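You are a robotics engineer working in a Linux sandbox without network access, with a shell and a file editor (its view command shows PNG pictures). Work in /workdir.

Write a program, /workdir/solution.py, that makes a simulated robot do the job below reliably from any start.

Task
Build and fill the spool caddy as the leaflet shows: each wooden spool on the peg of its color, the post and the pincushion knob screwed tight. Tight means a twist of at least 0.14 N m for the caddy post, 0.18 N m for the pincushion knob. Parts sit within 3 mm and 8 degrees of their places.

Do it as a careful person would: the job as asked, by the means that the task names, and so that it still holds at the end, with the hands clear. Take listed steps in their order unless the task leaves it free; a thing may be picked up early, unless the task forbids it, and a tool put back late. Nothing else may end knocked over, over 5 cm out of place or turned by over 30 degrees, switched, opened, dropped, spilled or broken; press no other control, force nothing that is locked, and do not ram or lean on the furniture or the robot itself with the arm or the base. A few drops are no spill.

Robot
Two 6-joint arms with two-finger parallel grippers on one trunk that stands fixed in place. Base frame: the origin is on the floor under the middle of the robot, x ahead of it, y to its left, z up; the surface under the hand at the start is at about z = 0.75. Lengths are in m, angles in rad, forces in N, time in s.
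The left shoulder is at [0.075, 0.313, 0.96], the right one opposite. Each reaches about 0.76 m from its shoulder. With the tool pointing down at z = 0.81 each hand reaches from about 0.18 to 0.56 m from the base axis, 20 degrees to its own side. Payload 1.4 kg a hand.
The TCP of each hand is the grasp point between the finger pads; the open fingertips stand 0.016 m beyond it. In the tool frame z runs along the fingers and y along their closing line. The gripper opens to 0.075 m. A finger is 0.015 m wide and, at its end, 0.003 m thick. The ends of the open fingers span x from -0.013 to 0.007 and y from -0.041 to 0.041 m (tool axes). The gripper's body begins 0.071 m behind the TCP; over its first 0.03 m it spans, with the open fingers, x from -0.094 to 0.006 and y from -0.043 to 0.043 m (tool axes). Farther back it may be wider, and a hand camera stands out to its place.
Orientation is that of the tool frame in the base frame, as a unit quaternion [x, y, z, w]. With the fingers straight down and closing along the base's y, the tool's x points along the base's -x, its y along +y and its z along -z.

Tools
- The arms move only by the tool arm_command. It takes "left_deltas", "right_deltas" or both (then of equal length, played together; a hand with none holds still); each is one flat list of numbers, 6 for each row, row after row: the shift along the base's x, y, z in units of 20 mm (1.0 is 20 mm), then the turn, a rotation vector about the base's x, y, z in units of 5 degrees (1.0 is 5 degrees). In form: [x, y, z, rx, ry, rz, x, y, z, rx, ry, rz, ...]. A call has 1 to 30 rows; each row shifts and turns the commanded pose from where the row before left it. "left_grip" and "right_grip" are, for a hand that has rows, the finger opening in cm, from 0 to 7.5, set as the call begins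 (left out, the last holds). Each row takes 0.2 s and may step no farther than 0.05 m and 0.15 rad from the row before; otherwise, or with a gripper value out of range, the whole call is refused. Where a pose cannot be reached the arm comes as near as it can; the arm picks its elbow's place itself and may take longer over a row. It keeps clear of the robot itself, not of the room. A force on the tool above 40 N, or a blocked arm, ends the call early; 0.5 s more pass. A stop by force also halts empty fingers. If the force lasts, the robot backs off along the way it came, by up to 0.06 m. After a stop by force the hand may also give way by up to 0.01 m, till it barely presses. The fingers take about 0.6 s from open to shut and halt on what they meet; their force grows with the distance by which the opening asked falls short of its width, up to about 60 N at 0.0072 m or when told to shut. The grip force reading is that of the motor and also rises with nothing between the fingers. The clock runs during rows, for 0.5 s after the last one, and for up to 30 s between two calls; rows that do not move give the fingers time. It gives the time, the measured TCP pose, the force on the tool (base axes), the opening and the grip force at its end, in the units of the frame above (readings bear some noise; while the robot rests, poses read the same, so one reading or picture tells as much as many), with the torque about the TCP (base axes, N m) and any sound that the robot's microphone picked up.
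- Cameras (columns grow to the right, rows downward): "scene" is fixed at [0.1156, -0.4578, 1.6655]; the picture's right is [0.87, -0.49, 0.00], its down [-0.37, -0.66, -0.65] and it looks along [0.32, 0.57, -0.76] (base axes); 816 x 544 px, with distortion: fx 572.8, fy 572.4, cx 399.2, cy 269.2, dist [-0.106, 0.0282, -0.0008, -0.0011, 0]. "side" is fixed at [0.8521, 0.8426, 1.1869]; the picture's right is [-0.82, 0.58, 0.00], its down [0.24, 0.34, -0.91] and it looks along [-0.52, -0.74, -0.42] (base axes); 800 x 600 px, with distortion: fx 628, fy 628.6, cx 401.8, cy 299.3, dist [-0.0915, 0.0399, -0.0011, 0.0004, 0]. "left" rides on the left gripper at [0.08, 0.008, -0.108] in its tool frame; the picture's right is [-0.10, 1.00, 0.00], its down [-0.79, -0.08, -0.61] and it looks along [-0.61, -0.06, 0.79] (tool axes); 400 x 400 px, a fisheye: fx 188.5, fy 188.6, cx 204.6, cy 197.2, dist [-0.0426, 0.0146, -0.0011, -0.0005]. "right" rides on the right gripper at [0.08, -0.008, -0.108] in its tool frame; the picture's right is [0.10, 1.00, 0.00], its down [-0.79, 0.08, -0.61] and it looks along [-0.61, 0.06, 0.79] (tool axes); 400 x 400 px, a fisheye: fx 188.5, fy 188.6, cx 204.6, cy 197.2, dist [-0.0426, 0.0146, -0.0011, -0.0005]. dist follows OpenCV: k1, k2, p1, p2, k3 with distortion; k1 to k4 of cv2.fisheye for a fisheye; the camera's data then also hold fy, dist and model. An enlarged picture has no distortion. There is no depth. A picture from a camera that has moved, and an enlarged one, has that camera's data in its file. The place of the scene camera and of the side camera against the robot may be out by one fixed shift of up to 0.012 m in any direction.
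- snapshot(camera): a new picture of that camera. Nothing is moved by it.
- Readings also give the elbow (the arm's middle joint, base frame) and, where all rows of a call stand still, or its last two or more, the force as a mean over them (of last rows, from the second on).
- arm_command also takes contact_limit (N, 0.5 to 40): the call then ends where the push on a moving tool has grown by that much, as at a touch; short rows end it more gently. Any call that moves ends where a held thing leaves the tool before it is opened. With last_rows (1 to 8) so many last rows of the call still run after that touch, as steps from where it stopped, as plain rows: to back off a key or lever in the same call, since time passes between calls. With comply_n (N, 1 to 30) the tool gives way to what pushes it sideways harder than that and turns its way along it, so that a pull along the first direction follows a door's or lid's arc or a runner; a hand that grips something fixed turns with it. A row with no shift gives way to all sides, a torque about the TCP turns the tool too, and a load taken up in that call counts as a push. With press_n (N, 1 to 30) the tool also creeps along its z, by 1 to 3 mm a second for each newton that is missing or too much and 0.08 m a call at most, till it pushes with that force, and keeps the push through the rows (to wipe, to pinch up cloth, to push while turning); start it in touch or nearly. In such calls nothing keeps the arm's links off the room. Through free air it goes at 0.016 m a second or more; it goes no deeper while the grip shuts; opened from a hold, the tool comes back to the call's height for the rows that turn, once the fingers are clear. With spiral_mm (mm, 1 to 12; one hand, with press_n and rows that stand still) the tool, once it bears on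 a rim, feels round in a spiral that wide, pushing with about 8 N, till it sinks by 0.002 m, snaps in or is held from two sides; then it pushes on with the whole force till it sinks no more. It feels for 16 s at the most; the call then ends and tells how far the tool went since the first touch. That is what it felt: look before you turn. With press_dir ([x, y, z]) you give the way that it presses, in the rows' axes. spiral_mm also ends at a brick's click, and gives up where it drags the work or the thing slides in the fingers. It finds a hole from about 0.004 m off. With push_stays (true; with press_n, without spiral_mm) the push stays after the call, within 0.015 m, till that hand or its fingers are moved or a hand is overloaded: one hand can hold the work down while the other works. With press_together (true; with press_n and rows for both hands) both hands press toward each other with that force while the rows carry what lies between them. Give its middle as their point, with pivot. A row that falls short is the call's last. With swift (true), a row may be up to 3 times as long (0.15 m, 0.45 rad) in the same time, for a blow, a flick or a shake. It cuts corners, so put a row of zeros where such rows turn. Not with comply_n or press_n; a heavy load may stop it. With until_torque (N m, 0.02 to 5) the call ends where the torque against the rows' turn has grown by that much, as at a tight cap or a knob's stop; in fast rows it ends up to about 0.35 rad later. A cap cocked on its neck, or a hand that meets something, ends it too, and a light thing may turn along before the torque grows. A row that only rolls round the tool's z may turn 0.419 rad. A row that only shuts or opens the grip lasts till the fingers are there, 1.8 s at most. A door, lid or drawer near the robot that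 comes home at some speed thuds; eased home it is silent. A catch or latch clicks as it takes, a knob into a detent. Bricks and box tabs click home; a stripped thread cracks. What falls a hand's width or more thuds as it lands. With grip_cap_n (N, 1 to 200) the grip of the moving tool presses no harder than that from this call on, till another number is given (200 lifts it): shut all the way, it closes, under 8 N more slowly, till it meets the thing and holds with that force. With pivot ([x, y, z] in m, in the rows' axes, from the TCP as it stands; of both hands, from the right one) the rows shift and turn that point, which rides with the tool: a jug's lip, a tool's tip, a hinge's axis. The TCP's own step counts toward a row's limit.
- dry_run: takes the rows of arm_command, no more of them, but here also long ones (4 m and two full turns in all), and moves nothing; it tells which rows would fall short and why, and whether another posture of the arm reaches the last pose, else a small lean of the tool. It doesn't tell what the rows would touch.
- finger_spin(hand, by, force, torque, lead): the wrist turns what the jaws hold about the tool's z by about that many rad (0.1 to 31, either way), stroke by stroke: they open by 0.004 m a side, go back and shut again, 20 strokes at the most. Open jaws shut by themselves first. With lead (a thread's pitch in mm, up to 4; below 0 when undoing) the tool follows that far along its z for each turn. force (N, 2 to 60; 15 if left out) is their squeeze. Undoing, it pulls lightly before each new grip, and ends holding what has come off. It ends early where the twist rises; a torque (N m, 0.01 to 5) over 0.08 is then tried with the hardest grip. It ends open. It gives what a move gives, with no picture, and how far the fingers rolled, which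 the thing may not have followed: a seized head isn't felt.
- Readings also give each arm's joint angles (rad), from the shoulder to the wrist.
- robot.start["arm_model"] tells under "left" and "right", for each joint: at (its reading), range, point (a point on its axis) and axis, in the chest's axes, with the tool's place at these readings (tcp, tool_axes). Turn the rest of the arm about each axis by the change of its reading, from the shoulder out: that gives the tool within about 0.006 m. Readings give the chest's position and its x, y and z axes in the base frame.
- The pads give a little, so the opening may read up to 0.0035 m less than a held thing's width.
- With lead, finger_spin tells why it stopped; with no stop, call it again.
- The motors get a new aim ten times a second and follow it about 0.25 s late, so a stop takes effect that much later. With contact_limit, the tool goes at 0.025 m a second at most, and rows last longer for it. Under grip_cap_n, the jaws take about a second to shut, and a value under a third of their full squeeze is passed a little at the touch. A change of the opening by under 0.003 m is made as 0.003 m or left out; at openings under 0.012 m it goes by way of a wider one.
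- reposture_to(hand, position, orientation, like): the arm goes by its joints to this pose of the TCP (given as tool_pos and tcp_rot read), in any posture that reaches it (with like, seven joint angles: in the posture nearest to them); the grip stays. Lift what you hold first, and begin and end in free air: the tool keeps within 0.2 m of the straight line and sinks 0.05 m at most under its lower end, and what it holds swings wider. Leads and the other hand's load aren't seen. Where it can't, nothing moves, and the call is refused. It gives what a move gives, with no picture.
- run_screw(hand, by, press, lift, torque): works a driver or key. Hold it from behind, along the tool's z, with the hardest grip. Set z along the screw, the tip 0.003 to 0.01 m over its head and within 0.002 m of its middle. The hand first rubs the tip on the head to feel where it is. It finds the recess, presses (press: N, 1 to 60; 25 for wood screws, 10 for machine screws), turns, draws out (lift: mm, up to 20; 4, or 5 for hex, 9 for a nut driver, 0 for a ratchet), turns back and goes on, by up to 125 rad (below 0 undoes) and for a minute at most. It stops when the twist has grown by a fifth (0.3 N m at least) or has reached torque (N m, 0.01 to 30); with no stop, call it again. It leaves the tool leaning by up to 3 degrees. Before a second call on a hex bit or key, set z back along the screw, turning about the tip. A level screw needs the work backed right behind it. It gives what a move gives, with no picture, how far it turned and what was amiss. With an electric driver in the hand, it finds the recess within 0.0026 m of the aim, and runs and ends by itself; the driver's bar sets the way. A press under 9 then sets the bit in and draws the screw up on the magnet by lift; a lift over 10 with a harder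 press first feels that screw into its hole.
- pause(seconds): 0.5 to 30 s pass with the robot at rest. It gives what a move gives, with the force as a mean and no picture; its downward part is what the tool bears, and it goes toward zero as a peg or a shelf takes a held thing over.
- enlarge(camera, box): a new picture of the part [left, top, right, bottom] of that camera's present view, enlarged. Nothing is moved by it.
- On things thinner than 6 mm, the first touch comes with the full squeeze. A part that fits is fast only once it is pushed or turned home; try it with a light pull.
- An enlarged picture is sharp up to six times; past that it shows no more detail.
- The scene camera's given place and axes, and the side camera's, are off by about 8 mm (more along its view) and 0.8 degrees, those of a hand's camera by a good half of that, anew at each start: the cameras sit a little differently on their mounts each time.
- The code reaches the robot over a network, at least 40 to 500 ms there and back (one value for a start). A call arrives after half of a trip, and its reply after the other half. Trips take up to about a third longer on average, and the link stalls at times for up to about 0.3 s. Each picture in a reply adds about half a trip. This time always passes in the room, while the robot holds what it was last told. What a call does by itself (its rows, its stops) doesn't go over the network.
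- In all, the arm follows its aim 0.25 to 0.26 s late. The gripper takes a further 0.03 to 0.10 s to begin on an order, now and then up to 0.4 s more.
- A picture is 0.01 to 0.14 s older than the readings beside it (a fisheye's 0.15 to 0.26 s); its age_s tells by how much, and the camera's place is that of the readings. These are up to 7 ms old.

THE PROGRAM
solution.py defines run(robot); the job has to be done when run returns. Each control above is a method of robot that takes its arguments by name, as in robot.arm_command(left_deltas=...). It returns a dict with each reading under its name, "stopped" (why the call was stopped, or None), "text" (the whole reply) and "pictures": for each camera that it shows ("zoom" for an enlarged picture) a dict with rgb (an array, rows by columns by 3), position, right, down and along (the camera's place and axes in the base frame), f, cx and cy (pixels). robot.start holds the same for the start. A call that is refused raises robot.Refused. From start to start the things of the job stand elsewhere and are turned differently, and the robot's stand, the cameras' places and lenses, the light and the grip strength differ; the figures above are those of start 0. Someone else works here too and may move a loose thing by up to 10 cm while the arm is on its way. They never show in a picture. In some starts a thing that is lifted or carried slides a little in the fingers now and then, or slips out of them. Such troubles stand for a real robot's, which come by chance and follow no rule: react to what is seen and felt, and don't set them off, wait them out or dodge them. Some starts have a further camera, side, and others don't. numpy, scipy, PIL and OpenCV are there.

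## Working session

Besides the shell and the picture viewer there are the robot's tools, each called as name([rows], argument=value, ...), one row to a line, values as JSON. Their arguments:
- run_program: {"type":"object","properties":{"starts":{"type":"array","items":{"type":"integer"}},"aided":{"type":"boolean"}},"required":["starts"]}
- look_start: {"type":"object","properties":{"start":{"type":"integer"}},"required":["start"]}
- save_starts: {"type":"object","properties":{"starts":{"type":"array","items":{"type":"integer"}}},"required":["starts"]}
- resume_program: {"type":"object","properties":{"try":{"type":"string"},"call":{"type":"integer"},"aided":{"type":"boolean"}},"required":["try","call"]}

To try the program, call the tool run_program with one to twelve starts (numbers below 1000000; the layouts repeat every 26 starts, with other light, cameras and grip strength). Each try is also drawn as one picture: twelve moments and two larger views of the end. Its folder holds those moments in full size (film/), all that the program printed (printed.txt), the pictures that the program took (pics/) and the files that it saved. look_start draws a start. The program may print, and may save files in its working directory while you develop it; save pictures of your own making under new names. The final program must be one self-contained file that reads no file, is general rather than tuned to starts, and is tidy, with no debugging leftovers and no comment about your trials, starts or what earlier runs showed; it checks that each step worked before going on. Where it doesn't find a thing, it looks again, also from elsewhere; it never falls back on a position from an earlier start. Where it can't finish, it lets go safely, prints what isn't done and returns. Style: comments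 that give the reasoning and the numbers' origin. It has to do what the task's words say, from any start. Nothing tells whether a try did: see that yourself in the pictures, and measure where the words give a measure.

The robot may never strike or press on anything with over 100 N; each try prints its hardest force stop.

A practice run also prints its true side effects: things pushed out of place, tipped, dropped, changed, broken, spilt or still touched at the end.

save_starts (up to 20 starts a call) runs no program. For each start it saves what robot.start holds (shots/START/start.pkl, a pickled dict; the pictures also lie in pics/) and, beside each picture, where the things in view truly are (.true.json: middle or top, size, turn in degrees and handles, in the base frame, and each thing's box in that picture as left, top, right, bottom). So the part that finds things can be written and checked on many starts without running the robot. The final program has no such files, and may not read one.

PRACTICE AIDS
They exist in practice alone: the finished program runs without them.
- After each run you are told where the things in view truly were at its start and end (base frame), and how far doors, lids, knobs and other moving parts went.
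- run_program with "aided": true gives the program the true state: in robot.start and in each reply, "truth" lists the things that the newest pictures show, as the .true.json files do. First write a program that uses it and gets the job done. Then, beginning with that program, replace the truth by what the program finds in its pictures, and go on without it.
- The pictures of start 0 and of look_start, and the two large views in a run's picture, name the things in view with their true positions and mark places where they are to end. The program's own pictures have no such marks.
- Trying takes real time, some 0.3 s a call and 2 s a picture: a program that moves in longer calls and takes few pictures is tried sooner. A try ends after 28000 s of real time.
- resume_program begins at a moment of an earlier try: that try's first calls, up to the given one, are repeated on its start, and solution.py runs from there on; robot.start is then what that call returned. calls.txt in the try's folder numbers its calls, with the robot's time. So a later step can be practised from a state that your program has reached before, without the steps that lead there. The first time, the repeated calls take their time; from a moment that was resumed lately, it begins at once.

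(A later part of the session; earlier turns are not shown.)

```bash
cd /workdir; ./sy 030 10 0 999 200 | head -150
```

```text
[104 102] search None False post err [0 -2 0] t91; green err [-2 0 0] t0; yellow err [-1 1 0] t0; orange err [-2 -2 0] t0; red err [1 -2 0] t0; white err [-1 0 0] t0; purple err [-2 -1 0] t0; blue err
[104 102] plan post [312 222 764] t91 left cost 1.26 seat pitch -35 open 44 q [0.03 0.8 0.33 0.92 -0.42 -0.7]
[111 139] hover [-0.22 0.43 0.13] [312 222 765] t92 ok
[112 145] down err [1.14 0.02 0.39] F [0.8 0.8 3.1]
[115 148] held [0.9 1.34 -1.57] swing 2.0 open 25.2/15.0 sup 0.75
[118 157] held [-0.19 -0.18 0.77] swing 2.2 open 25.2/15.0 sup 0.86
[122 157] gauge [-0.98 -0.26 24.66] lean [-0.38 -1.69 0.] ++++ sup 0.82
[127 162] gauge [0.02 0.02 19.35] lean [0.11 -0.22 0.] ++++ sup 0.81
[131 170] aim 23:2.5@3 23:2.4@3 23:2.3@3 3:0.6@6
[134 176] enter OK 2:0.4@-4 W:0.4@-11
[141 181] inspect [0.02 -0.09 3.32] lean [-0.1 -0.03 0.] ++++ sup
[144 193] down err [1.26 -0.54 2.27] F [1.8 1.1 2.9]
[149 206] stroke 110 3.00 caddy -0.6 off [-1.76 0.34] drift [-1.3 0.3] [-98.0, 87.0, -90.0, 64.0]
[154 221] stroke 110 3.00 caddy 0.6 off [-0.46 -0.] drift [0.22 0.57] [-98.0, -23.0, -90.0, 64.0]
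[159 236] stroke 110 3.00 caddy 0.4 off [-0.74 -0.72] drift [-0.77 0.67] [-99.0, -133.0, -90.0, 64.0]
[164 251] stroke 110 3.00 caddy 1.1 off [-0.06 0.33] drift [-0.9 -0.09] [-100.0, 118.0, -90.0, 64.0]
[169 267] stroke 110 3.00 caddy 0.4 off [-1.04 -0.59] drift [-1.98 -0.87] [-100.0, 8.0, -90.0, 64.0]
[174 282] stroke 110 3.00 caddy 0.1 off [-0.1 -0.03] drift [-0.84 -0.82] [-100.0, -102.0, -90.0, 64.0]
[179 297] stroke 110 3.00 caddy -0.2 off [-1.15 -0.49] drift [-1.7 -0.21] [-100.0, 148.0, -90.0, 64.0]
[184 312] stroke 110 3.00 caddy 0.2 off [-0.17 -1.3] drift [-0.92 -0.75] [-100.0, 39.0, -90.0, 64.0]
[189 328] stroke 110 3.00 caddy 0.6 off [0.08 3.18] drift [-0.37 2.68] [-101.0, -71.0, -90.0, 64.0]
[195 345] stroke 110 3.00 caddy 13.3 off [-0.24 -0.23] drift [-0.32 3.24] [-114.0, -180.0, -90.0, 64.0]
[200 361] stroke 110 3.00 caddy 109.4 off [-0.81 -1.61] drift [0.71 -2.44] [136.0, 71.0, -90.0, 64.0]
[205 365] inspect [0.02 0.01 0.28] lean [-0. -0.01 0.] ++++ sup
[205 365] plan green [522 416 779] t0 left cost 0.06 seat pitch 40 open 44 q [0.25 0.57 0.45 -0.14 -0.06 0.04]
[212 375] hover [-0.36 0.82 0.] [522 417 779] t0 ok
[213 383] down err [1.68 1.37 1.86] F [0.6 1.5 3.7]
[216 386] held [-0.67 0.3 -1.52] swing 0.5 open 27.8/20.2 sup 0.78
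[218 392] held [0.03 -0.07 0.07] swing 0.2 open 27.8/20.2 sup 0.71
[222 392] gauge [0.03 0.48 43.63] lean [-0.03 0.21 0.] ++++ sup 0.72
[223 396] aim 236:0.3@5
[227 396] gauge [1.22 -0.2 33.17] lean [-0.07 1.06 0.] ++++ sup 0.75
[227 396] aim 
[230 405] enter OK 2:0.9@-3 W:2.0@-12
[237 410] inspect [0.12 -0.43 -0.34] lean [-0.01 -0.04 0.] ++++ sup
[237 410] plan yellow [537 324 779] t0 left cost 0.05 seat pitch 40 open 44 q [0.05 0.58 0.44 -0.14 -0.04 0.01]
[242 419] hover [0.6 -0.15 0.] [538 323 779] t0 ok
[243 424] down err [1.34 0.3 1.79] F [2.2 1.4 4.4]
[246 428] held [-0.26 -0.14 -0.84] swing 0.4 open 27.8/20.2 sup 0.55
[248 433] held [0.22 0.04 -0.36] swing 0.1 open 27.8/20.2 sup 0.68
[252 433] gauge [0.1 1.73 43.09] lean [0.47 -0.89 0.] ++++ sup 0.56
[257 444] aim 236:1.0@4 36:0.8@6 36:0.7@6 6:0.8@6 36:0.5@5
[261 444] gauge [1.15 0.11 33.8] lean [-0.78 0.86 0.] ++++ sup 0.68
[264 451] aim 3:0.7@5 6:0.6@5 6:0.4@5
[267 458] enter OK 2:0.5@-4 W:1.6@-7
[274 463] inspect [0.37 0.34 -0.28] lean [-0.04 -0.01 0.] ++++ sup
[274 463] plan orange [305 426 770] t0 left cost 0.44 seat pitch 35 open 44 q [0.28 0.13 1.08 -0.03 0.48 -0.87]
[279 474] hover [1.12 -1.42 0.] [306 425 770] t0 ok
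[280 481] down err [0.11 -0.17 -0.01] F [0.3 1.5 3.5]
[283 484] held [-1.31 0.01 -1.31] swing 2.0 open 28.7/20.2 sup 0.53
[285 492] held [0.55 -0.04 -0.35] swing 2.1 open 28.7/20.2 sup 0.75
[289 492] gauge [0.24 0.39 41.34] lean [-0.24 2.17 0.] ++++ sup 0.69
[294 496] gauge [1.91 0.33 36.89] lean [0.21 0.85 0.] ++++ sup 0.71
[297 503] aim 236:0.8@4 36:0.7@6 36:0.3@5
[298 505] enter OK 2:0.4@-4
[305 510] inspect [0.52 -0.17 -0.3] lean [0.05 -0.02 0.] ++++ sup
[305 510] plan red [327 161 770] t0 left cost 0.40 seat pitch 35 open 44 q [-0.41 0.16 1.08 -0.22 -0.28 0.37]
[308 521] hover [0.27 -0.11 0.] [327 161 770] t0 ok
[309 525] down err [1.5 -0.18 -1.05] F [1.3 2.8 4.6]
[312 528] held [-0.7 -0.08 -1.15] swing 0.3 open 29.0/20.2 sup 0.72
[314 534] held [0.02 -0.01 0.2] swing 0.4 open 29.0/20.2 sup 0.77
[318 534] gauge [0.89 0.96 43.46] lean [-0.26 0.11 0.] ++++ sup 0.75
[319 538] aim 236:0.2@5
[323 538] gauge [1.97 0.28 34.28] lean [-0.47 0.52 0.] ++++ sup 0.72
[323 538] aim 
[324 541] enter OK 2:0.4@-4
[331 547] inspect [0.03 0.59 -0.31] lean [0.05 0.03 0.] ++++ sup
[331 547] plan white [478 323 779] t0 left cost 0.43 seat pitch 30 open 44 q [0.05 0.47 0.52 0.06 -0.04 0.02]
[335 555] hover [0.29 0.11 0.] [478 323 779] t0 ok
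[336 559] down err [2.01 0.21 0.99] F [1.2 1.3 3.]
[339 563] held [-0.31 -0.04 -1.16] swing 0.3 open 27.8/20.2 sup 0.80
[341 567] held [0.01 0. 0.13] swing 0.2 open 27.8/20.2 sup 0.70
[344 567] gauge [-5.68 0.14 37.7] lean [0.05 0.91 0.] +++ sup 0.74
[345 571] aim 236:0.2@5
[348 571] gauge [1.76 -0.05 33.76] lean [-0.2 0.28 0.] +++ sup 0.72
[348 571] aim 
[349 574] enter OK 2:0.6@-6
[356 581] inspect [-0.36 0.22 -0.26] lean [0.05 -0.03 0.] ++++ sup
[356 581] plan purple [454 381 779] t0 left cost 0.37 seat pitch 40 open 44 q [0.2 0.37 0.79 -0.29 -0.03 -0.]
[359 590] hover [-0.23 0.1 0.] [453 381 779] t0 ok
[360 594] down err [2.15 0.88 0.84] F [-0.6 2.2 4.2]
[363 597] held [-0.73 0.27 -1.02] swing 0.6 open 27.8/20.2 sup 0.71
[365 603] held [0.08 -0.06 0.05] swing 0.1 open 27.8/20.2 sup 0.68
[368 603] gauge [-1.6 -1.24 42.05] lean [-0.17 0.14 0.] +++ sup 0.77
[372 611] aim 235:1.9@6 23:0.4@7 2:0.3@7 2:0.0@6
[375 611] gauge [0.69 -1.76 35.6] lean [0.38 -0.34 0.] +++ sup 0.80
[377 616] aim 236:0.9@5 6:0.3@5
[380 622] enter OK 2:0.3@-3 W:2.7@-15
[387 627] inspect [-0.15 -0.48 -0.24] lean [0.02 -0.17 0.] ++++ sup
[387 627] plan blue [580 460 770] t0 left cost 0.06 seat pitch 40 open 44 q [0.28 0.79 0.09 -0.01 0.03 -0.07]
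[389 636] hover [-1.54 -0.5 0.] [579 460 770] t0 ok
[390 639] down err [1.63 0.7 1.97] F [-0.1 1.7 3.3]
[393 643] held [-0.49 0.08 -1.36] swing 0.5 open 29.0/20.2 sup 0.83
[395 649] held [0.04 -0.02 0.14] swing 0.3 open 29.0/20.2 sup 0.70
[399 649] gauge [1.39 0.51 43.61] lean [-0.04 -0.07 0.] ++++ sup 0.77
[405 660] aim 236:0.6@5 6:0.9@6 36:2.1@3 36:2.0@2 36:1.5@3 36:0.5@5
[409 660] gauge [0.84 -0.2 33.13] lean [-0.33 0.76 0.] ++++ sup 0.79
[410 664] aim 3:0.1@5
[411 666] enter OK 2:0.1@-4
[418 671] inspect [0.22 0.39 -0.35] lean [0.14 0.02 0.] ++++ sup
[418 671] plan tier [509 -97 769] t0 left cost 0.25 seat pitch 40 open 41 q [-0.67 1.05 -0.44 0.33 -0.36 0.41]
[423 678] hover [0.15 0.04 0.] [509 -97 769] t0 ok
[424 682] down err [1.3 0.72 1.26] F [-1.1 2. 1.9]
[427 686] held [-0.83 -0.11 -0.65] swing 0.3 open 26.4/17.7 sup 0.75
[429 692] held [0.03 -0.04 -0.07] swing 0.1 open 26.4/17.7 sup 0.86
[433 692] gauge [-0.78 0.97 41.88] lean [-0.02 0.12 -0.31] ++++ sup 0.84
[435 697] aim 236:0.4@2 2:0.4@2
[439 697] gauge [0.06 -0. 31.05] lean [-0.61 1.23 0.26] ++++ sup 0.85
[442 703] aim 3:0.6@2 3:0.4@2 2:0.2@2
[443 705] enter OK 2:0.3@-5
[450 711] inspect [0.27 0.5 0.5] lean [-0.03 -0.02 -0.18] ++++ sup
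[450 711] plan knob [757 -162 772] t0 NONE
[450 711] PRINT Setback: no hand can get at the pincushion knob.
[454 720] tier yaw rel -0.2 [134.0, -46.0] abs 134.9
[459 720] plan knob [757 -162 772] t0 right cost 10.09 seat pitch 58 open 60 q [0.2 1.41 -0.96 0.19 -0.04 -0.05]
[462 736] hover [5.59 0.32 -9.91] [763 -162 762] t0 REPLAN
[462 736] plan knob [763 -162 762] t0 NONE
[462 736] plan knob [763 -162 762] t0 NONE
[462 736] PRINT Setback: no hand can get at the pincushion knob.
[466 744] tier yaw rel -0.2 [134.0, -46.0] abs 134.8
[471 744] plan knob [757 -162 772] t0 right cost 10.35 seat pitch 58 open 60 q [0.2 1.42 -0.96 0.19 -0.04 -0.05]
[474 760] hover [9.84 1.28 0.] [767 -161 772] t0 REPLAN
[474 760] plan knob [767 -161 772] t0 NONE
[474 760] plan knob [767 -161 772] t0 NONE
[474 760] PRINT Setback: no hand can get at the pincushion knob.
[478 768] tier yaw rel -0.2 [134.0, -46.0] abs 134.8
[483 768] plan knob [757 -162 772] t0 right cost 10.39 seat pitch 58 open 60 q [0.2 1.41 -0.96 0.19 -0.04 -0.04]
[486 782] hover [9.58 1.29 0.] [767 -161 772] t0 REPLAN
[486 782] plan knob [767 -161 772] t0 NONE
[486 782] plan knob [767 -161 772] t0 NONE
[486 782] PRINT Setback: no hand can get at the pincushion knob.
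[490 791] tier yaw rel -0.2 [134.0, -46.0] abs 134.8
[509 791] search None True knob err [2 2 0] t0; bobbin err [1 -3 0] t0; bobbin err [2 -1 0] t0; bobbin err [2 -1 0] t0; thimble err [3 0 -1] t0
[509 791] plan knob [757 -162 772] t0 right cost 7.69 stage [0.4 0.12] t0 pitch 60 open 60 q [0.2 1.45 -0.99 0.15 -0.05 -0.05]
[512 823] hover [9.99 1.38 0.] [767 -161 772] t0 REPLAN
[512 823] plan knob [767 -161 772] t0 NONE
[512 823] plan knob [767 -161 772] t0 NONE
[512 823] PRINT Setback: no hand can get at the pincushion knob.
[516 832] tier yaw rel -0.2 [134.0, -46.0] abs 134.8
[535 832] search None True knob err [2 2 0] t0; bobbin err [1 -3 0] t0; bobbin err [2 -1 0] t0; bobbin err [2 -1 0] t0; thimble err [3 0 -1] t0
[535 832] plan knob [757 -162 772] t0 right cost 7.34 stage [0.4 0.12] t0 pitch 60 open 60 q [0.2 1.45 -0.99 0.15 -0.05 -0.05]
[538 868] hover [2.87 -0. -15.03] [760 -162 757] t0 REPLAN
[538 868] plan knob [760 -162 757] t0 NONE
[538 868] plan knob [760 -162 757] t0 NONE
[538 868] PRINT Setback: no hand can get at the pincushion knob.
[542 876] tier yaw rel -0.2 [134.0, -46.0] abs 134.9
[561 876] search None True knob err [2 2 0] t0; bobbin err [1 -3 0] t0; bobbin err [2 -1 0] t0; bobbin err [2 -1 0] t0; thimble err [3 0 -1] t0
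[561 876] plan knob [757 -162 772] t0 right cost 8.34 stage [0.44 -0.] t0 pitch 60 open 60 q [0.2 1.45 -0.99 0.15 -0.05 -0.05]
[564 912] hover [6.99 0.72 -8.39] [764 -162 764] t0 REPLAN
[564 912] plan knob [764 -162 764] t0 NONE
```

```bash
cd /workdir; cat src/10_geometry.py src/20_shapes.py src/40_arm.py
```

```text
from contextlib import suppress
from dataclasses import dataclass, replace
from functools import cached_property
from itertools import combinations_with_replacement, islice, product

import cv2
import numpy as np
from scipy.optimize import least_squares
from scipy.spatial.transform import Rotation

MM = 0.001
DEG = np.pi / 180
UP = np.array([0.0, 0.0, 1.0])
TABLE = 0.75        # height of the table top, from the task


class Trouble(Exception):
    """A step did not work out; the caller looks again and retries, or gives up."""


# ---------------------------------------------------------------------------------------------
# Poses: 4 x 4 matrices in the robot's base frame. Most helpers also take stacks of them.
# ---------------------------------------------------------------------------------------------

def pose(rotation=np.eye(3), position=(0.0, 0.0, 0.0)):
    rotation, position = np.asarray(rotation), np.asarray(position)
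    T = np.zeros(np.broadcast_shapes(rotation.shape[:-2], position.shape[:-1]) + (4, 4))
    T[..., :3, :3], T[..., :3, 3], T[..., 3, 3] = rotation, position, 1.0
    return T


def shift(x=0.0, y=0.0, z=0.0):
    return pose(position=np.stack(np.broadcast_arrays(x, y, z), -1))


def turn(axis, angle):
    """Rotation about the x, y or z axis (0, 1, 2)."""
    T = pose(position=np.zeros(np.shape(angle) + (3,)))
    i, j = (axis + 1) % 3, (axis + 2) % 3
    T[..., i, i] = T[..., j, j] = np.cos(angle)
    T[..., j, i], T[..., i, j] = np.sin(angle), -np.sin(angle)
    return T


def inverse(T):
    back = np.swapaxes(T[..., :3, :3], -1, -2)
    return pose(back, -(back @ T[..., :3, 3:])[..., 0])


def carry(T, points):
    """Points (n x 3) given in the frame T, in the frame that T is given in."""
    return points @ np.swapaxes(T[..., :3, :3], -1, -2) + T[..., None, :3, 3]


def nudged(T, step):
    """T shifted by step[:3] and turned about its own origin by the rotation vector step[3:]."""
    spin = Rotation.from_rotvec(step[..., 3:].reshape(-1, 3)).as_matrix().reshape(step.shape[:-1] + (3, 3))
    return pose(spin @ T[..., :3, :3], T[..., :3, 3] + step[..., :3])


def between(A, B):
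    """The step that nudges A to B."""
    move, spin = B[..., :3, 3] - A[..., :3, 3], B[..., :3, :3] @ np.swapaxes(A[..., :3, :3], -1, -2)
    return np.concatenate([move, Rotation.from_matrix(spin.reshape(-1, 3, 3)).as_rotvec().reshape(move.shape)], -1)


def length(v):
    return np.linalg.norm(v, axis=-1)


def unit(v):
    return v / (length(v)[..., None] + 1e-12)


def wrap(angle, period=2 * np.pi):
    return (angle + period / 2) % period - period / 2


def yaw_of(T):
    return np.arctan2(T[..., 1, 0], T[..., 0, 0])


def tilt_of(T):
    return np.arccos(np.clip(T[..., 2, 2], -1, 1))


def heading_of(v):
    return np.arctan2(v[..., 1], v[..., 0])


def on_table(T):
    """T set level on the table; its place and yaw stay."""
    return shift(*T[:2, 3], TABLE) @ turn(2, yaw_of(T))


def lowered(T, eye, by):
    """T moved along the line of sight from eye till it is lower by so much."""
    sight = T[:3, 3] - eye
    return pose(position=sight * by / max(-sight[2], 0.01)) @ T


def about(point, T):
    """The motion T, made about this point in place of the origin."""
    return pose(position=point) @ T @ pose(position=-point)


def grid(*axes):
    """All combinations of the given values, as one flat array for each."""
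    return [values.ravel() for values in np.meshgrid(*axes, indexing='ij')]


def ball(centre, radius):
    """Points that span a ball."""
    return centre + radius * np.r_[np.eye(3), -np.eye(3)]


def tool_facing(heading, pitch):
    """Fingers closing level, and leaning by pitch from straight down toward heading.

    The hand camera is then on the side away from heading.
    """
    return turn(2, heading) @ turn(1, np.pi - np.asarray(pitch))


# ---------------------------------------------------------------------------------------------
# The kit. Every piece is made of turned bodies. Their profiles (radius and height in mm, from
# the foot up) were measured in enlarged pictures and are good to about 0.1 mm.
# ---------------------------------------------------------------------------------------------

class Shape:
    """Turned bodies with parallel axes: (x, y, [(radius, height, finish of the face up to there)])."""

    def __init__(self, *bodies):
        self.bodies, faces, rings, finish = bodies, [], [], []
        for x, y, profile in bodies:
            first = len(faces)
            for a, b in zip(profile, profile[1:]):
                faces.append((x, y, a[0], a[1], b[0], b[1]))
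                finish.append(b[2])
            last = len(faces) - 1
            rings += [(x, y, p[0], p[1], max(first + i - 1, first), min(first + i, last))
                      for i, p in enumerate(profile) if p[0] > 0]
        self.faces = np.array(faces) * MM
        self.rings, self.ring_faces = np.array(rings)[:, :4] * MM, np.array(rings)[:, 4:].astype(int)
        run = self.faces[:, 4:] - self.faces[:, 2:4]
        self.widths, self.normals = length(run), unit(run)[:, ::-1] * [1, -1]
        a, b = self.ring_faces.T
        self.finish = finish = np.array(finish)
        # A ring that is no outline shows well where the finish changes, faintly at a crease.
        creased = (self.normals[a] * self.normals[b]).sum(1) < 0.5
        self.ring_shows = np.where((finish[a] != finish[b]) | (a == b), 1.0, 0.3 * creased)
        self.height = self.rings[:, 3].max()
        self.radius = (length(self.rings[:, :2]) + self.rings[:, 2]).max()
        self.span = np.hypot(self.radius, self.height / 2)
        c, s = np.cos(np.arange(16) * np.pi / 8), np.sin(np.arange(16) * np.pi / 8)
        self.rims = np.vstack([np.c_[x + r * c, y + r * s, z + 0 * c] for x, y, r, z in self.rings])

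    def middle(self, T):
        return T[..., :3, 3] + T[..., :3, 2] * self.height / 2

    def placed(self, middle, heading=0.0, tilt=0.0):
        """The pose that has its middle there and its axis leaning by tilt toward heading."""
        return pose(position=middle) @ turn(2, heading) @ turn(1, tilt) @ shift(z=-self.height / 2)

    def around(self, T, margin):
        """Points that span the shape and a margin."""
        return ball(self.middle(T), self.span + margin)

    def moved(self, dx, dy, dz):
        """Its bodies, shifted (mm), to be built into another shape."""
        return [(x + dx, y + dy, [(r, z + dz, *finish) for r, z, *finish in profile]) for x, y, profile in self.bodies]

    def cast(self, eye, rays):
        """For each ray eye + t * ray: t and the face of its first hit (inf and -1 for a miss)."""
        x, y, r0, z0, r1, z1 = self.faces.T
        ex, ey = eye[0] - x, eye[1] - y
        dx, dy, dz = rays.T[..., None]
        flat = z1 == z0
        slope = (r1 - r0) / np.where(flat, 1, z1 - z0)
        r = r0 + slope * (eye[2] - z0)
        a, b = dx * dx + dy * dy - (slope * dz) ** 2, ex * dx + ey * dy - r * slope * dz
        with np.errstate(all='ignore'):
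            t = (z0 - eye[2]) / dz
            off = np.hypot(ex + t * dx, ey + t * dy)
            hit = np.where(flat & (t > 0) & ((off - r0) * (off - r1) <= 0), t, np.inf)
            root = np.sqrt(b * b - a * (ex * ex + ey * ey - r * r))
            for t in ((-b - root) / a, (-b + root) / a):
                z = eye[2] + t * dz
                hit = np.where(~flat & (t > 0) & (t < hit) & ((z - z0) * (z - z1) <= 0), t, hit)
        t = hit.min(1)
        return t, np.where(np.isfinite(t), hit.argmin(1), -1)

    def edges(self, eye, spacing):
        """Points, tangents and weights of the edges that show from eye."""
        def spread(counts):
            owner = np.repeat(np.arange(len(counts)), counts)
            return owner, (np.arange(len(owner)) - (np.cumsum(counts) - counts)[owner] + 0.5) / counts[owner]

        ring, part = spread(np.clip(2 * np.pi * self.rings[:, 2] / spacing, 10, 160).astype(int))
        x, y, r, z = self.rings[ring].T
        c, s = np.cos(2 * np.pi * part), np.sin(2 * np.pi * part)
        points, tangents = np.c_[x + r * c, y + r * s, z], np.c_[-s, c, 0 * c]
        sight = eye - points
        sight = np.c_[sight[:, 0] * c + sight[:, 1] * s, sight[:, 2]]
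        front = (self.normals[self.ring_faces[ring]] * sight[:, None]).sum(2) > 0
        weights = np.where(front[:, 0] != front[:, 1], 1.0, front[:, 0] * self.ring_shows[ring])

        # The two straight outlines of each cone or cylinder face.
        counts = np.maximum(1, np.round(self.widths / spacing)).astype(int) * (self.normals[:, 0] > 0.05)
        face, part = spread(counts)
        x, y, r0, z0, r1, z1 = self.faces[face].T
        graze = (r0 - self.normals[face, 1] / self.normals[face, 0] * (eye[2] - z0)) / np.hypot(eye[0] - x, eye[1] - y)
        for side in (-1, 1):
            angle = np.arctan2(eye[1] - y, eye[0] - x) + side * np.arccos(np.clip(graze, -1, 1))
            c, s, r = np.cos(angle), np.sin(angle), r0 + part * (r1 - r0)
            points = np.r_[points, np.c_[x + r * c, y + r * s, z0 + part * (z1 - z0)]]
            tangents = np.r_[tangents, unit(np.c_[(r1 - r0) * c, (r1 - r0) * s, z1 - z0])]
            weights = np.r_[weights, np.minimum(1, self.widths[face] / spacing) * (np.abs(graze) < 1)]
        points, tangents, weights = points[weights > 0], tangents[weights > 0], weights[weights > 0]
        open_ = (1 - self.cast(eye, points - eye)[0]) * length(points - eye) < 0.6 * MM
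        return points[open_], tangents[open_], weights[open_]


# The leaflet's view from above: red in front, then these against the clock.
PEG_COLOURS = ('red', 'orange', 'yellow', 'green', 'blue', 'purple', 'white')
PEGS = {colour: 66.0 * np.array([np.sin(2 * np.pi * i / 7), -np.cos(2 * np.pi * i / 7)])
        for i, colour in enumerate(PEG_COLOURS)}
PINS = [39.0 * np.array([np.cos(angle), np.sin(angle)]) for angle in np.array([45, 135, 225, -45]) * DEG]

BASE = Shape(
    (0, 0, [(0, -1), (83, -1, 'walnut'), (87.4, 3.4, 'walnut'), (87.75, 13.4, 'walnut'), (83.95, 20, 'walnut'),
            (0, 20, 'walnut')]),
    (0, 0, [(2.5, 20), (2.5, 32.8, 'steel'), (1.9, 33.8, 'steel'), (0, 33.8, 'steel')]),
    *[(*PEGS[colour], [(16.47, 20.1), (2.93, 20.1, colour), (2.93, 48.4, 'beech'), (2.45, 49.4, 'beech'),
                       (0, 49.4, 'beech')]) for colour in PEG_COLOURS])
POST = Shape((0, 0, [(0, 14), (3.2, 14, 'hole'), (3.2, 0, 'hole'), (14.92, 0, 'walnut'), (14.92, 14.85, 'walnut'),
                     (9, 20.1, 'walnut'), (11.97, 26.7, 'walnut'), (11.97, 57.5, 'walnut'), (9.1, 65.65, 'walnut'),
                     (13.92, 73.6, 'walnut'), (13.92, 79.7, 'walnut'), (2.95, 79.7, 'walnut'), (2.95, 108.4, 'steel'),
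                     (2.1, 109.6, 'steel'), (0, 109.6, 'steel')]))
TIER = Shape(
    (0, 0, [(3.27, 0), (52.9, 0, 'walnut'), (52.9, 6.4, 'walnut'), (52.5, 6.8, 'walnut'), (13.33, 6.8, 'walnut'),
            (13.33, 17.7, 'walnut'), (3.27, 17.7, 'walnut'), (3.27, 0, 'hole')]),
    *[(*pin, [(2.7, 6.8), (2.7, 19.2, 'beech'), (1.7, 20.8, 'beech'), (0, 20.8, 'beech')]) for pin in PINS])
KNOB = Shape((0, 0, [(0, 12), (3.2, 12, 'hole'), (3.2, 0, 'hole'), (15.8, 0, 'walnut'), (15.8, 13, 'walnut'),
                     (22.95, 17.7, 'walnut'), (22.95, 27.7, 'walnut'), (21.7, 31.7, 'cushion'), (19.75, 35.8, 'cushion'),
                     (14.4, 40.6, 'cushion'), (7.3, 43.8, 'cushion'), (0, 44.7, 'cushion')]))
THIMBLE = Shape((0, 0, [(0, 19), (6.3, 17, 'brass'), (8.4, 0, 'brass'), (9.55, 0, 'brass'), (9.55, 1.95, 'brass'),
                        (8.88, 3.3, 'brass'), (7.14, 17.6, 'brass'), (5, 20.85, 'brass'), (0, 20.85, 'brass')]))
BOBBIN = Shape((0, 0, [(3.1, 0), (10.29, 0, 'steel'), (10.29, 1.05, 'steel'), (9.39, 1.05, 'steel'), (9.39, 10.5, 'pink'),
                       (10.29, 10.5, 'steel'), (10.29, 11.55, 'steel'), (3.1, 11.55, 'steel'), (3.1, 0, 'hole')]))

# What a held part is lined up with, once the post is in the base and the tier on the post.
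BASE_WITH_POST = Shape(*BASE.bodies, *POST.moved(0, 0, 20))
TIER_WITH_STUD = Shape(*TIER.bodies, *POST.moved(0, 0, -79.7))


def spool_shape(colour):
    return Shape((0, 0, [(3.5, 0), (4.8, 0, 'beech'), (12.42, 0, colour), (14.5, 0, 'beech'), (14.86, 0.35, 'beech'),
                         (14.86, 2.3, 'beech'), (12.3, 5.1, 'beech'), (14.04, 5.1, colour), (14.04, 35.1, colour),
                         (12.3, 35.1, colour), (14.86, 37.9, 'beech'), (14.86, 39.85, 'beech'), (14.5, 40.2, 'beech'),
                         (12.42, 40.2, 'beech'), (4.8, 40.2, colour), (3.5, 40.2, 'beech'), (3.5, 0, 'hole')]))


@dataclass(eq=False)
class Kind:
    name: str
    shape: Shape
    colour: str                 # the finish by which it is spotted
    bulk: list                  # cylinders that hold it: (x, y, radius, from, to), in mm
    grips: list = ()            # where the pads may take it: (height, width) in mm, and the planner's cost for that
    girth: float = 0.0          # what the open fingers have to pass, in mm
    either_end: bool = False    # it is the same upside down
    support: float = 0.5        # share of its edges that a true sighting shows at least


# Grip heights keep the fingertips, which reach 8 mm below the pads' middle, off what the part stands on;
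# the high, costly ones are for a hand that has to lie flat. Walnut on walnut and steel on the grey
# table show few edges, hence the lower shares.
BASE_KIND = Kind('caddy base', BASE, 'walnut', [(0, 0, 88, 0, 19), (0, 0, 2.5, 20, 34)]
                 + [(*peg, 3, 20, 49.4) for peg in PEGS.values()])
POST_KIND = Kind('caddy post', POST, 'walnut', [(0, 0, 15, 0, 18), (0, 0, 12, 18, 70), (0, 0, 14, 70, 80), (0, 0, 3, 80, 110)],
                 [(48, 24, 0), (35, 24, 0.15), (76, 27.8, 0.3)], 30)
TIER_KIND = Kind('upper tier', TIER, 'walnut', [(0, 0, 53, 0, 5.8), (0, 0, 13.3, 6.8, 17.7)]
                 + [(*pin, 2.7, 6.8, 20.8) for pin in PINS], [(16.3, 26.7, 0)], 26.7, support=0.45)
KNOB_KIND = Kind('pincushion knob', KNOB, 'cushion', [(0, 0, 16, 0, 15), (0, 0, 23, 15, 33), (0, 0, 18, 33, 44)],
                 [(24, 45.9, 0), (28, 45.9, 0.8)], 46, support=0.35)
BOBBIN_KIND = Kind('bobbin', BOBBIN, 'pink', [(0, 0, 10.3, 0, 11.6)], [(9.5, 20.6, 0), (12, 20.6, 0.8)], 20.6, True, 0.4)
THIMBLE_KIND = Kind('thimble', THIMBLE, 'brass', [(0, 0, 9.5, 0, 4), (0, 0, 8.5, 4, 20.9)],
                    [(12, 16.2, 0), (10, 16.8, 0.15), (16, 15.2, 0.8)], 19)
SPOOL_KINDS = {colour: Kind(f'{colour} spool', spool_shape(colour), colour, [(0, 0, 14.9, 0, 40.2)],
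                            [(27, 29.2, 0), (20, 28.6, 0.15), (34, 29.7, 0.3)], 29.7, True) for colour in PEG_COLOURS}


class Outline:
    """Straight edges, as lines through lists of corners."""

    def __init__(self, *outlines):
        self.outlines = outlines

    def edges(self, eye, spacing):
        points, tangents = [], []
        for outline in self.outlines:
            for a, b in zip(outline, outline[1:]):
                count = int(np.clip(length(b - a) / spacing, 3, 14))
< truncated lines 305-315 >
..., -0.059, BOARD_HEIGHT)

# The leaflet: an A3 sheet that leans back on a stand.
SHEET = shift(z=0.0045) @ turn(1, -60 * DEG) @ shift(x=0.15)      # its middle, from that of its foot
SHEET_HALF = np.array([0.15, 0.21, 0.0])
SHEET_CORNERS = SQUARE * SHEET_HALF
LEAFLET = Outline(carry(SHEET, SHEET_CORNERS))

# A finger's outline as the hand's own camera sees it, in the tool frame (mm, y from the pad):
# along the straight edge to the tip, and back along the flared edge.
FINGER = np.array([(6.7, 19.4, -40.9), (6.0, 7.82, -12.4), (5.9, 3.02, 14.1), (6.0, 2.04, 15.1),
                   (4.57, 0.25, 16.05), (-8.94, -0.07, 12.15), (-34.7, 0.8, -20.9)]) * MM


def both_fingers(points, opening):
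    return [(points + [0, opening / 2, 0]) * [1, side, 1] for side in (-1, 1)]

# ---------------------------------------------------------------------------------------------
# The arms. Lengths are those of robot.start["arm_model"]. Joints are counted alike for both
# arms: yaw, three pitches, wrist yaw and roll, all zero with the upper arm upright and the
# forearm and fingers pointing ahead.
# ---------------------------------------------------------------------------------------------

SHOULDER_OUT, UPPER_ARM, FOREARM, WRIST_LINK = 0.02, 0.264, (0.245, 0.06), 0.0741
WRIST_TO_TOOL = shift(x=0.1662, z=-0.044) @ turn(1, np.pi / 2)
# The arm's ranges less a margin. The elbow stays 18 degrees short of straight: near full
# stretch the robot's own solver hunts, and the hand wanders by centimetres.
JOINT_LOW = np.array([-1.9, -1.45, -1.02, -1.47, -1.35, -1.98])
JOINT_HIGH = np.array([1.9, 1.98, 1.35, 1.47, 1.35, 1.98])
# Friction and play make a joint stop short, by an amount that repeats only if it always arrives
# slowly and from the same side. So exact moves begin at this offset from their goal: about 13 mm
# above it, with the sideways shifts of shoulder and wrist cancelling.
LEAD_IN = np.array([0.012, -0.028, -0.012, 0.032, -0.03, 0.024])
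# Commands less readings at rest (rad): a joint droops by DROOP for each N m of load, and friction stops it
# short by FRICTION, and by DRAG more for each N m. Eased along, it goes in jerks of JERK.
DROOP, FRICTION = np.array([0, 0.3, 0.95, 1, 9, 0]) * 1e-3, np.array([6.5, 8.4, 5, 10.3, 11.4, 11.5]) * 1e-3
DRAG, JERK = np.array([0, 1.46, 2, 7.8, 11, 0]) * 1e-3, np.array([3, 5, 6, 13, 7, 10]) * 1e-3

# The motors act as springs (N m/rad); with these figures the force read is the force asked, to 2 N.
STIFFNESS = np.array([80.0, 80.0, 80.0, 10.0, 10.0, 10.0])
# How far the links usually give for each N m, and half the play of each gear (rad).
USUAL_SAG, PLAY = np.array([0, 0.75, 1.4, 5.5, 7.0, 0]) * 1e-3, np.array([3.0, 1.3, 0.4, 0.7, 1.9, 1.0]) * 1e-3
PAD = shift(z=0.010)        # the middle of what the pads bear on, in the tool frame
WIDEST, REACH = 0.075, 0.79        # of the fingers, and of the fingertips from the shoulder


def finger_balls(opening):
    """The fingers as balls (x, y, z, radius) in the tool frame that follow their outline, in clusters of eight."""
    z, across, outer = grid([16, 12, 7, 2, -4, -12, -21, -32, -44, -57, -69], np.linspace(0, 1, 4), [0, 1])
    flare = np.interp(z, [-57, -20.9, 12.15, 16], [-93, -34.7, -8.9, 3])
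    thickness = np.interp(z, [-57, -40.9, -12.4, 14.1, 16], [24, 19.4, 7.8, 3, 2])
    fingers = both_fingers(np.c_[6 + across * (flare - 6), outer * thickness, z] * MM, opening)
    return np.c_[np.vstack(fingers), np.tile(np.clip(0.06 * (2 - z), 0, 4), 2) * MM]


def hand_balls(opening):
    """The whole hand. Its body is as the task gives it; the camera is a 20 mm cube on a stalk, to one side or the other."""
    z, around = grid([-95, -135], np.arange(8) * np.pi / 4)
    body = np.c_[-44 + 28 * np.cos(around), 28 * np.sin(around), z, 24 + 0 * z]
    y, corner = grid([-12, 0, 12], np.arange(4) * np.pi / 2 - 7 * DEG)
    camera = np.c_[82.4 + 7 * np.cos(corner), y, -111.2 + 7 * np.sin(corner), 6.5 + 0 * y]
    stalk = np.linspace((68, 0, -124, 10), (30, 0, -136, 10), 4)
    return np.r_[finger_balls(opening), np.r_[body, camera, stalk] * MM]


# The forearm's outer half and the wrist, each in its joint's frame, as pictures show them. The wrist's
# yaw motor stands out by 95 mm, on the side away from the camera.
FOREARM_BALLS = np.r_[np.linspace((120, 0, 60, 36), (220, 0, 60, 36), 6), [(245, -12, 60, 42), (245, 12, 60, 42)]] * MM
WRIST_BALLS = np.array([(37, 0, 0, 42), (74, 0, 0, 45), (74, 0, 50, 34), (40, 0, 65, 30),
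                        (59, 0, 76, 21), (89, 0, 76, 21), (74, -15, 76, 21), (74, 15, 76, 21)]) * MM


def links(q, mount):
    """Frames of the six joints, then the tool's pose."""
    q = np.moveaxis(q, -1, 0)
    steps = (turn(2, q[0]), shift(x=SHOULDER_OUT) @ turn(1, q[1]), shift(z=UPPER_ARM) @ turn(1, q[2]),
             shift(x=FOREARM[0], z=FOREARM[1]) @ turn(1, q[3]), shift(x=WRIST_LINK) @ turn(2, q[4]),
             turn(0, q[5]), WRIST_TO_TOOL)
    frames = [pose(position=mount)]
    for step in steps:
        frames.append(frames[-1] @ step)
    return frames[1:]


def joints_for(T, mount):
    """Joints that put the tool at T with the elbow up; a straight elbow where T is out of reach."""
    wrist = T @ inverse(WRIST_TO_TOOL)
    x, y, z = np.moveaxis(wrist[..., :3, 3] - mount, -1, 0)
    yaw = np.arctan2(y, x)
    wrist = turn(2, -yaw) @ wrist
    side, pitch = np.arcsin(np.clip(wrist[..., 1, 0], -1, 1)), np.arctan2(-wrist[..., 2, 0], wrist[..., 0, 0])
    wrist = turn(2, -side) @ turn(1, -pitch) @ wrist
    x, z = np.hypot(x, y) - SHOULDER_OUT - WRIST_LINK * np.cos(pitch), z + WRIST_LINK * np.sin(pitch)
    span, forearm = np.hypot(x, z), np.hypot(*FOREARM)
    shoulder = np.arctan2(x, z) - np.arccos(np.clip((span ** 2 + UPPER_ARM ** 2 - forearm ** 2) / (2 * span * UPPER_ARM), -1, 1))
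    both = np.arctan2(FOREARM[1], FOREARM[0]) - np.arctan2(z - UPPER_ARM * np.cos(shoulder), x - UPPER_ARM * np.sin(shoulder))
    return np.stack([yaw, shoulder, both - shoulder, wrap(pitch - both), side,
                     np.arctan2(wrist[..., 2, 1], wrist[..., 1, 1])], -1)


def gravity_load(q):
    """Torque of the arm's weight on each joint (N m), from rough masses; only its trend matters."""
    frames = links(q, np.zeros(3))
    places = [frame[..., :3, 3] for frame in frames]
    lumps = [(1.47, (places[1] + places[2]) / 2), (0.98, (places[2] + places[3]) / 2), (0.47, (places[3] + places[4]) / 2),
             (0.4, places[4]), (0.7, carry(frames[6], np.array([[-0.03, 0, -0.09]]))[..., 0, :])]
    load = np.zeros(np.shape(q))
    for joint, axis in ((1, 1), (2, 1), (3, 1), (4, 2), (5, 0)):
        moment = sum(mass * np.cross(place - places[joint], -9.81 * UP) for mass, place in lumps[joint - 1:])
        load[..., joint] = (moment * frames[joint][..., :3, axis]).sum(-1)
    return load


def lead(q, way):
    """How far a command has to be ahead of the joints q to move them this way (1 or -1), or to leave them at ease (0)."""
    load = gravity_load(q)
    return way * (FRICTION + DRAG * np.abs(load)) - DROOP * load


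def camera_pose(picture):
    axes = np.array([picture['right'], picture['down'], picture['along']], float).T
    return pose(Rotation.from_matrix(axes).as_matrix(), picture['position'])


class Arm:
    """One arm: what its motors read, how its links truly stand, and what it was last told.

    A joint truly stands at reading + offset + sag * load - PLAY * way, where way, from -1 to 1, tells
    which flank of the gear bears. The whole arm stands a little askew. Calibration finds these figures.
    """

    def __init__(self, name, start):
        self.name, self.side = name, 1 if name == 'left' else -1
        self.mount = np.array([0.06, 0.3 * self.side, 0.96])
        self.offset, self.sag, self.askew = np.zeros(6), USUAL_SAG, np.eye(4)
        self.way = np.ones(6)
        self.note(start)
        self.told, self.goal = self.read(self.q), self.q
        self.camera_read = inverse(self.told) @ camera_pose(start['pictures'][name])
        self.camera = self.camera_read      # its true place on the hand, once that is measured
        self.grip = self.opening
        # At home the hand is drawn back and high, out of the other's way, and its camera overlooks the table.
        home = pose(position=self.mount) @ turn(2, 0.45 * self.side) @ shift(0.24, 0, 0.08)
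        self.home = joints_for(home @ tool_facing(-0.9 * self.side, 28 * DEG), self.mount)

    def note(self, reply):
        rotation = Rotation.from_quat(reply[self.name + '_tcp_rot']).as_matrix()
        self.q = joints_for(pose(rotation, reply[self.name + '_tool_pos']), self.mount)
        self.opening, self.force, self.moment = (np.array(reply[self.name + key]) for key in ('_opening', '_force', '_moment'))

    def read(self, q):
        return links(q, self.mount)[-1]

    def bent(self, q):
        return q + self.offset + self.sag * gravity_load(q)

    def true(self, q):
        return self.askew @ self.read(self.bent(q))

    @property
    def now(self):
        """The reading with the play taken out: what goals are given in."""
        return self.q - PLAY * self.way

    @property
    def tool(self):
        return self.true(self.now)

    @property
    def holding(self):
        """Whether something keeps the fingers from where they were told to go."""
        return self.opening > self.grip + 0.0025

    def solve(self, T):
        q = joints_for(inverse(self.askew) @ T, self.mount) - self.offset
        return q - self.sag * gravity_load(q)

    def margin(self, q):
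        """How far (rad) the tightest joint is inside its range."""
        return np.minimum(q - JOINT_LOW, JOINT_HIGH - q).min(-1)

    def within(self, q):
        """The joints q, brought into range. As the elbow is bent, shoulder and wrist go along to keep the hand's height."""
        return np.clip(q + np.maximum(JOINT_LOW[2] - q[..., 2:3], 0) * [0, -0.5, 1, -0.5, 0, 0], JOINT_LOW, JOINT_HIGH)

    def motion(self, q, point):
        """How a point that rides with the tool shifts and turns for each joint (6 joints x 6)."""
        rider = inverse(self.true(q)) @ pose(position=point)
        return between(self.true(q) @ rider, self.true(q + 1e-4 * np.eye(6)) @ rider) / 1e-4

    def slant(self, point):
        """The way that a riding point takes when the shoulder alone lifts it, for each metre of height."""
        way = self.motion(self.now, point)[1, :3]
        return way / way[2]

    def share(self, point, step, exact):
        """Changes of the joints that come nearest to this step of a riding point, each part as exact as given."""
        effect = self.motion(self.now, point).T / exact[:, None]
        return np.linalg.solve(effect.T @ effect + np.eye(6) / 0.04 ** 2, effect.T @ (step / exact))

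    def pushing(self, q, point, force):
        """The joints q, overdrawn so that the springs push with this force at a riding point."""
        return q + self.motion(q, point)[:, :3] @ force / STIFFNESS

    def hulls(self):
        """Convex pieces that hold the arm as it stands, fingers first."""
        frames = self.askew @ np.array(links(self.bent(self.now), self.mount))
        root = np.array([(7, 27, -59), (7, 20, -71), (7, 0, -71), (-96, 0, -71), (-96, 0, -57), (-96, 20, -57)]) * MM
        pieces = [carry(frames[6], finger) for finger in both_fingers(np.r_[FINGER, root], self.opening)]
        around = np.arange(16) * np.pi / 4
        body = np.c_[-0.044 + 0.052 * np.cos(around), 0.052 * np.sin(around), np.repeat([-0.071, -0.19], 8)]
        camera = np.r_[ball(self.camera[:3, 3], 0.025), ball(-0.11 * UP, 0.015)]
        wrist = np.vstack([ball(lump[:3], 1.25 * lump[3]) for lump in WRIST_BALLS])
        joints = [ball(frame[:3, 3], 0.065) for frame in frames[[0, 2, 3, 4]]]
        pieces += [np.r_[a, b] for a, b in zip(joints, joints[1:])]
        return pieces + [carry(frames[3], wrist), carry(frames[6], body), carry(frames[6], camera)]

    def line(self, T, speed=0.08, start=None):
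        """Goals, one a row (0.2 s), that take the tool straight to T."""
        begin = self.true(self.goal) if start is None else start
        step = between(begin, T)
        count = int(max(length(step[:3]) / speed, length(step[3:]) / (5 * speed)) / 0.2) + 1
        return self.solve(nudged(begin, np.arange(1, count + 1)[:, None] / count * step))

    def sweep(self, q, start=None):
        """Goals that take the joints evenly to q, at the pace that a row allows."""
        begin = self.goal if start is None else start
        tools = self.read(np.linspace(begin, q, 21))
        steps = between(tools[:-1], tools[1:])
        count = int(20 * max(length(steps[:, :3]).max() / 0.036, length(steps[:, 3:]).max() / 0.115)) + 1
        return np.linspace(begin, q, count + 1)[1:]

    def led(self, goals):
        """Joint commands for these goals: each joint is led by its friction and play."""
        path = np.vstack([self.goal, goals])
        commands, self.way = [], np.where(self.way < 0, -1.0, 1.0)
        for i, q in enumerate(goals):
            # A joint is turned round only for a motion that is worth it.
            ahead = path[i + 1:i + 6] - path[i]
            back = ((q - path[i]) * self.way < 0) & ((ahead * self.way).min(0) < -0.001)
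            self.way = np.where(back, -self.way, self.way)
            commands.append(q + self.way * PLAY + lead(q, self.way))
        self.goal = goals[-1]
        return commands

    def rows(self, commands):
        """The rows of arm_command that lead through these joint commands, from the last one on."""
        rows = []
        for T in self.read(np.array(commands)):
            step = between(self.told, T)
            count = int(max(length(step[:3]) / 0.049, length(step[3:]) / 0.147)) + 1
            # The robot rounds each row to four places; unless that is allowed for, its command drifts off ours.
            rows += [np.round(step / count, 4)] * count
            self.told = nudged(self.told, count * rows[-1])
        return np.array(rows) / np.repeat([0.02, 5 * DEG], 3)

    def trim(self, miss, rates):
        """The change of up to three joints that takes most off a miss; rates tell what each joint does to it."""
        best = miss @ miss, np.zeros(6)
        for joints in combinations_with_replacement((0, 2, 3, 4, 5), 3):
            free = np.isin(np.arange(6), joints)
            change = -np.linalg.pinv(rates.T * free) @ miss
            change = free * np.sign(change) * np.maximum(np.abs(change), 0.7 * JERK)
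            # Jerks scatter the outcome, and so does the play of a joint that is turned round. The rates hold
            # only for small changes: on an arm of 0.6 m an arc leaves its tangent by 0.3 m times the angle squared.
            scatter = free * (0.3 * JERK + 0.5 * PLAY * (change * self.way < 0)) * length(rates)
            left = np.r_[miss + change @ rates, scatter, 0.3 * change ** 2]
            best = min(best, (left @ left, change), key=lambda option: option[0])
        return best[1]
```

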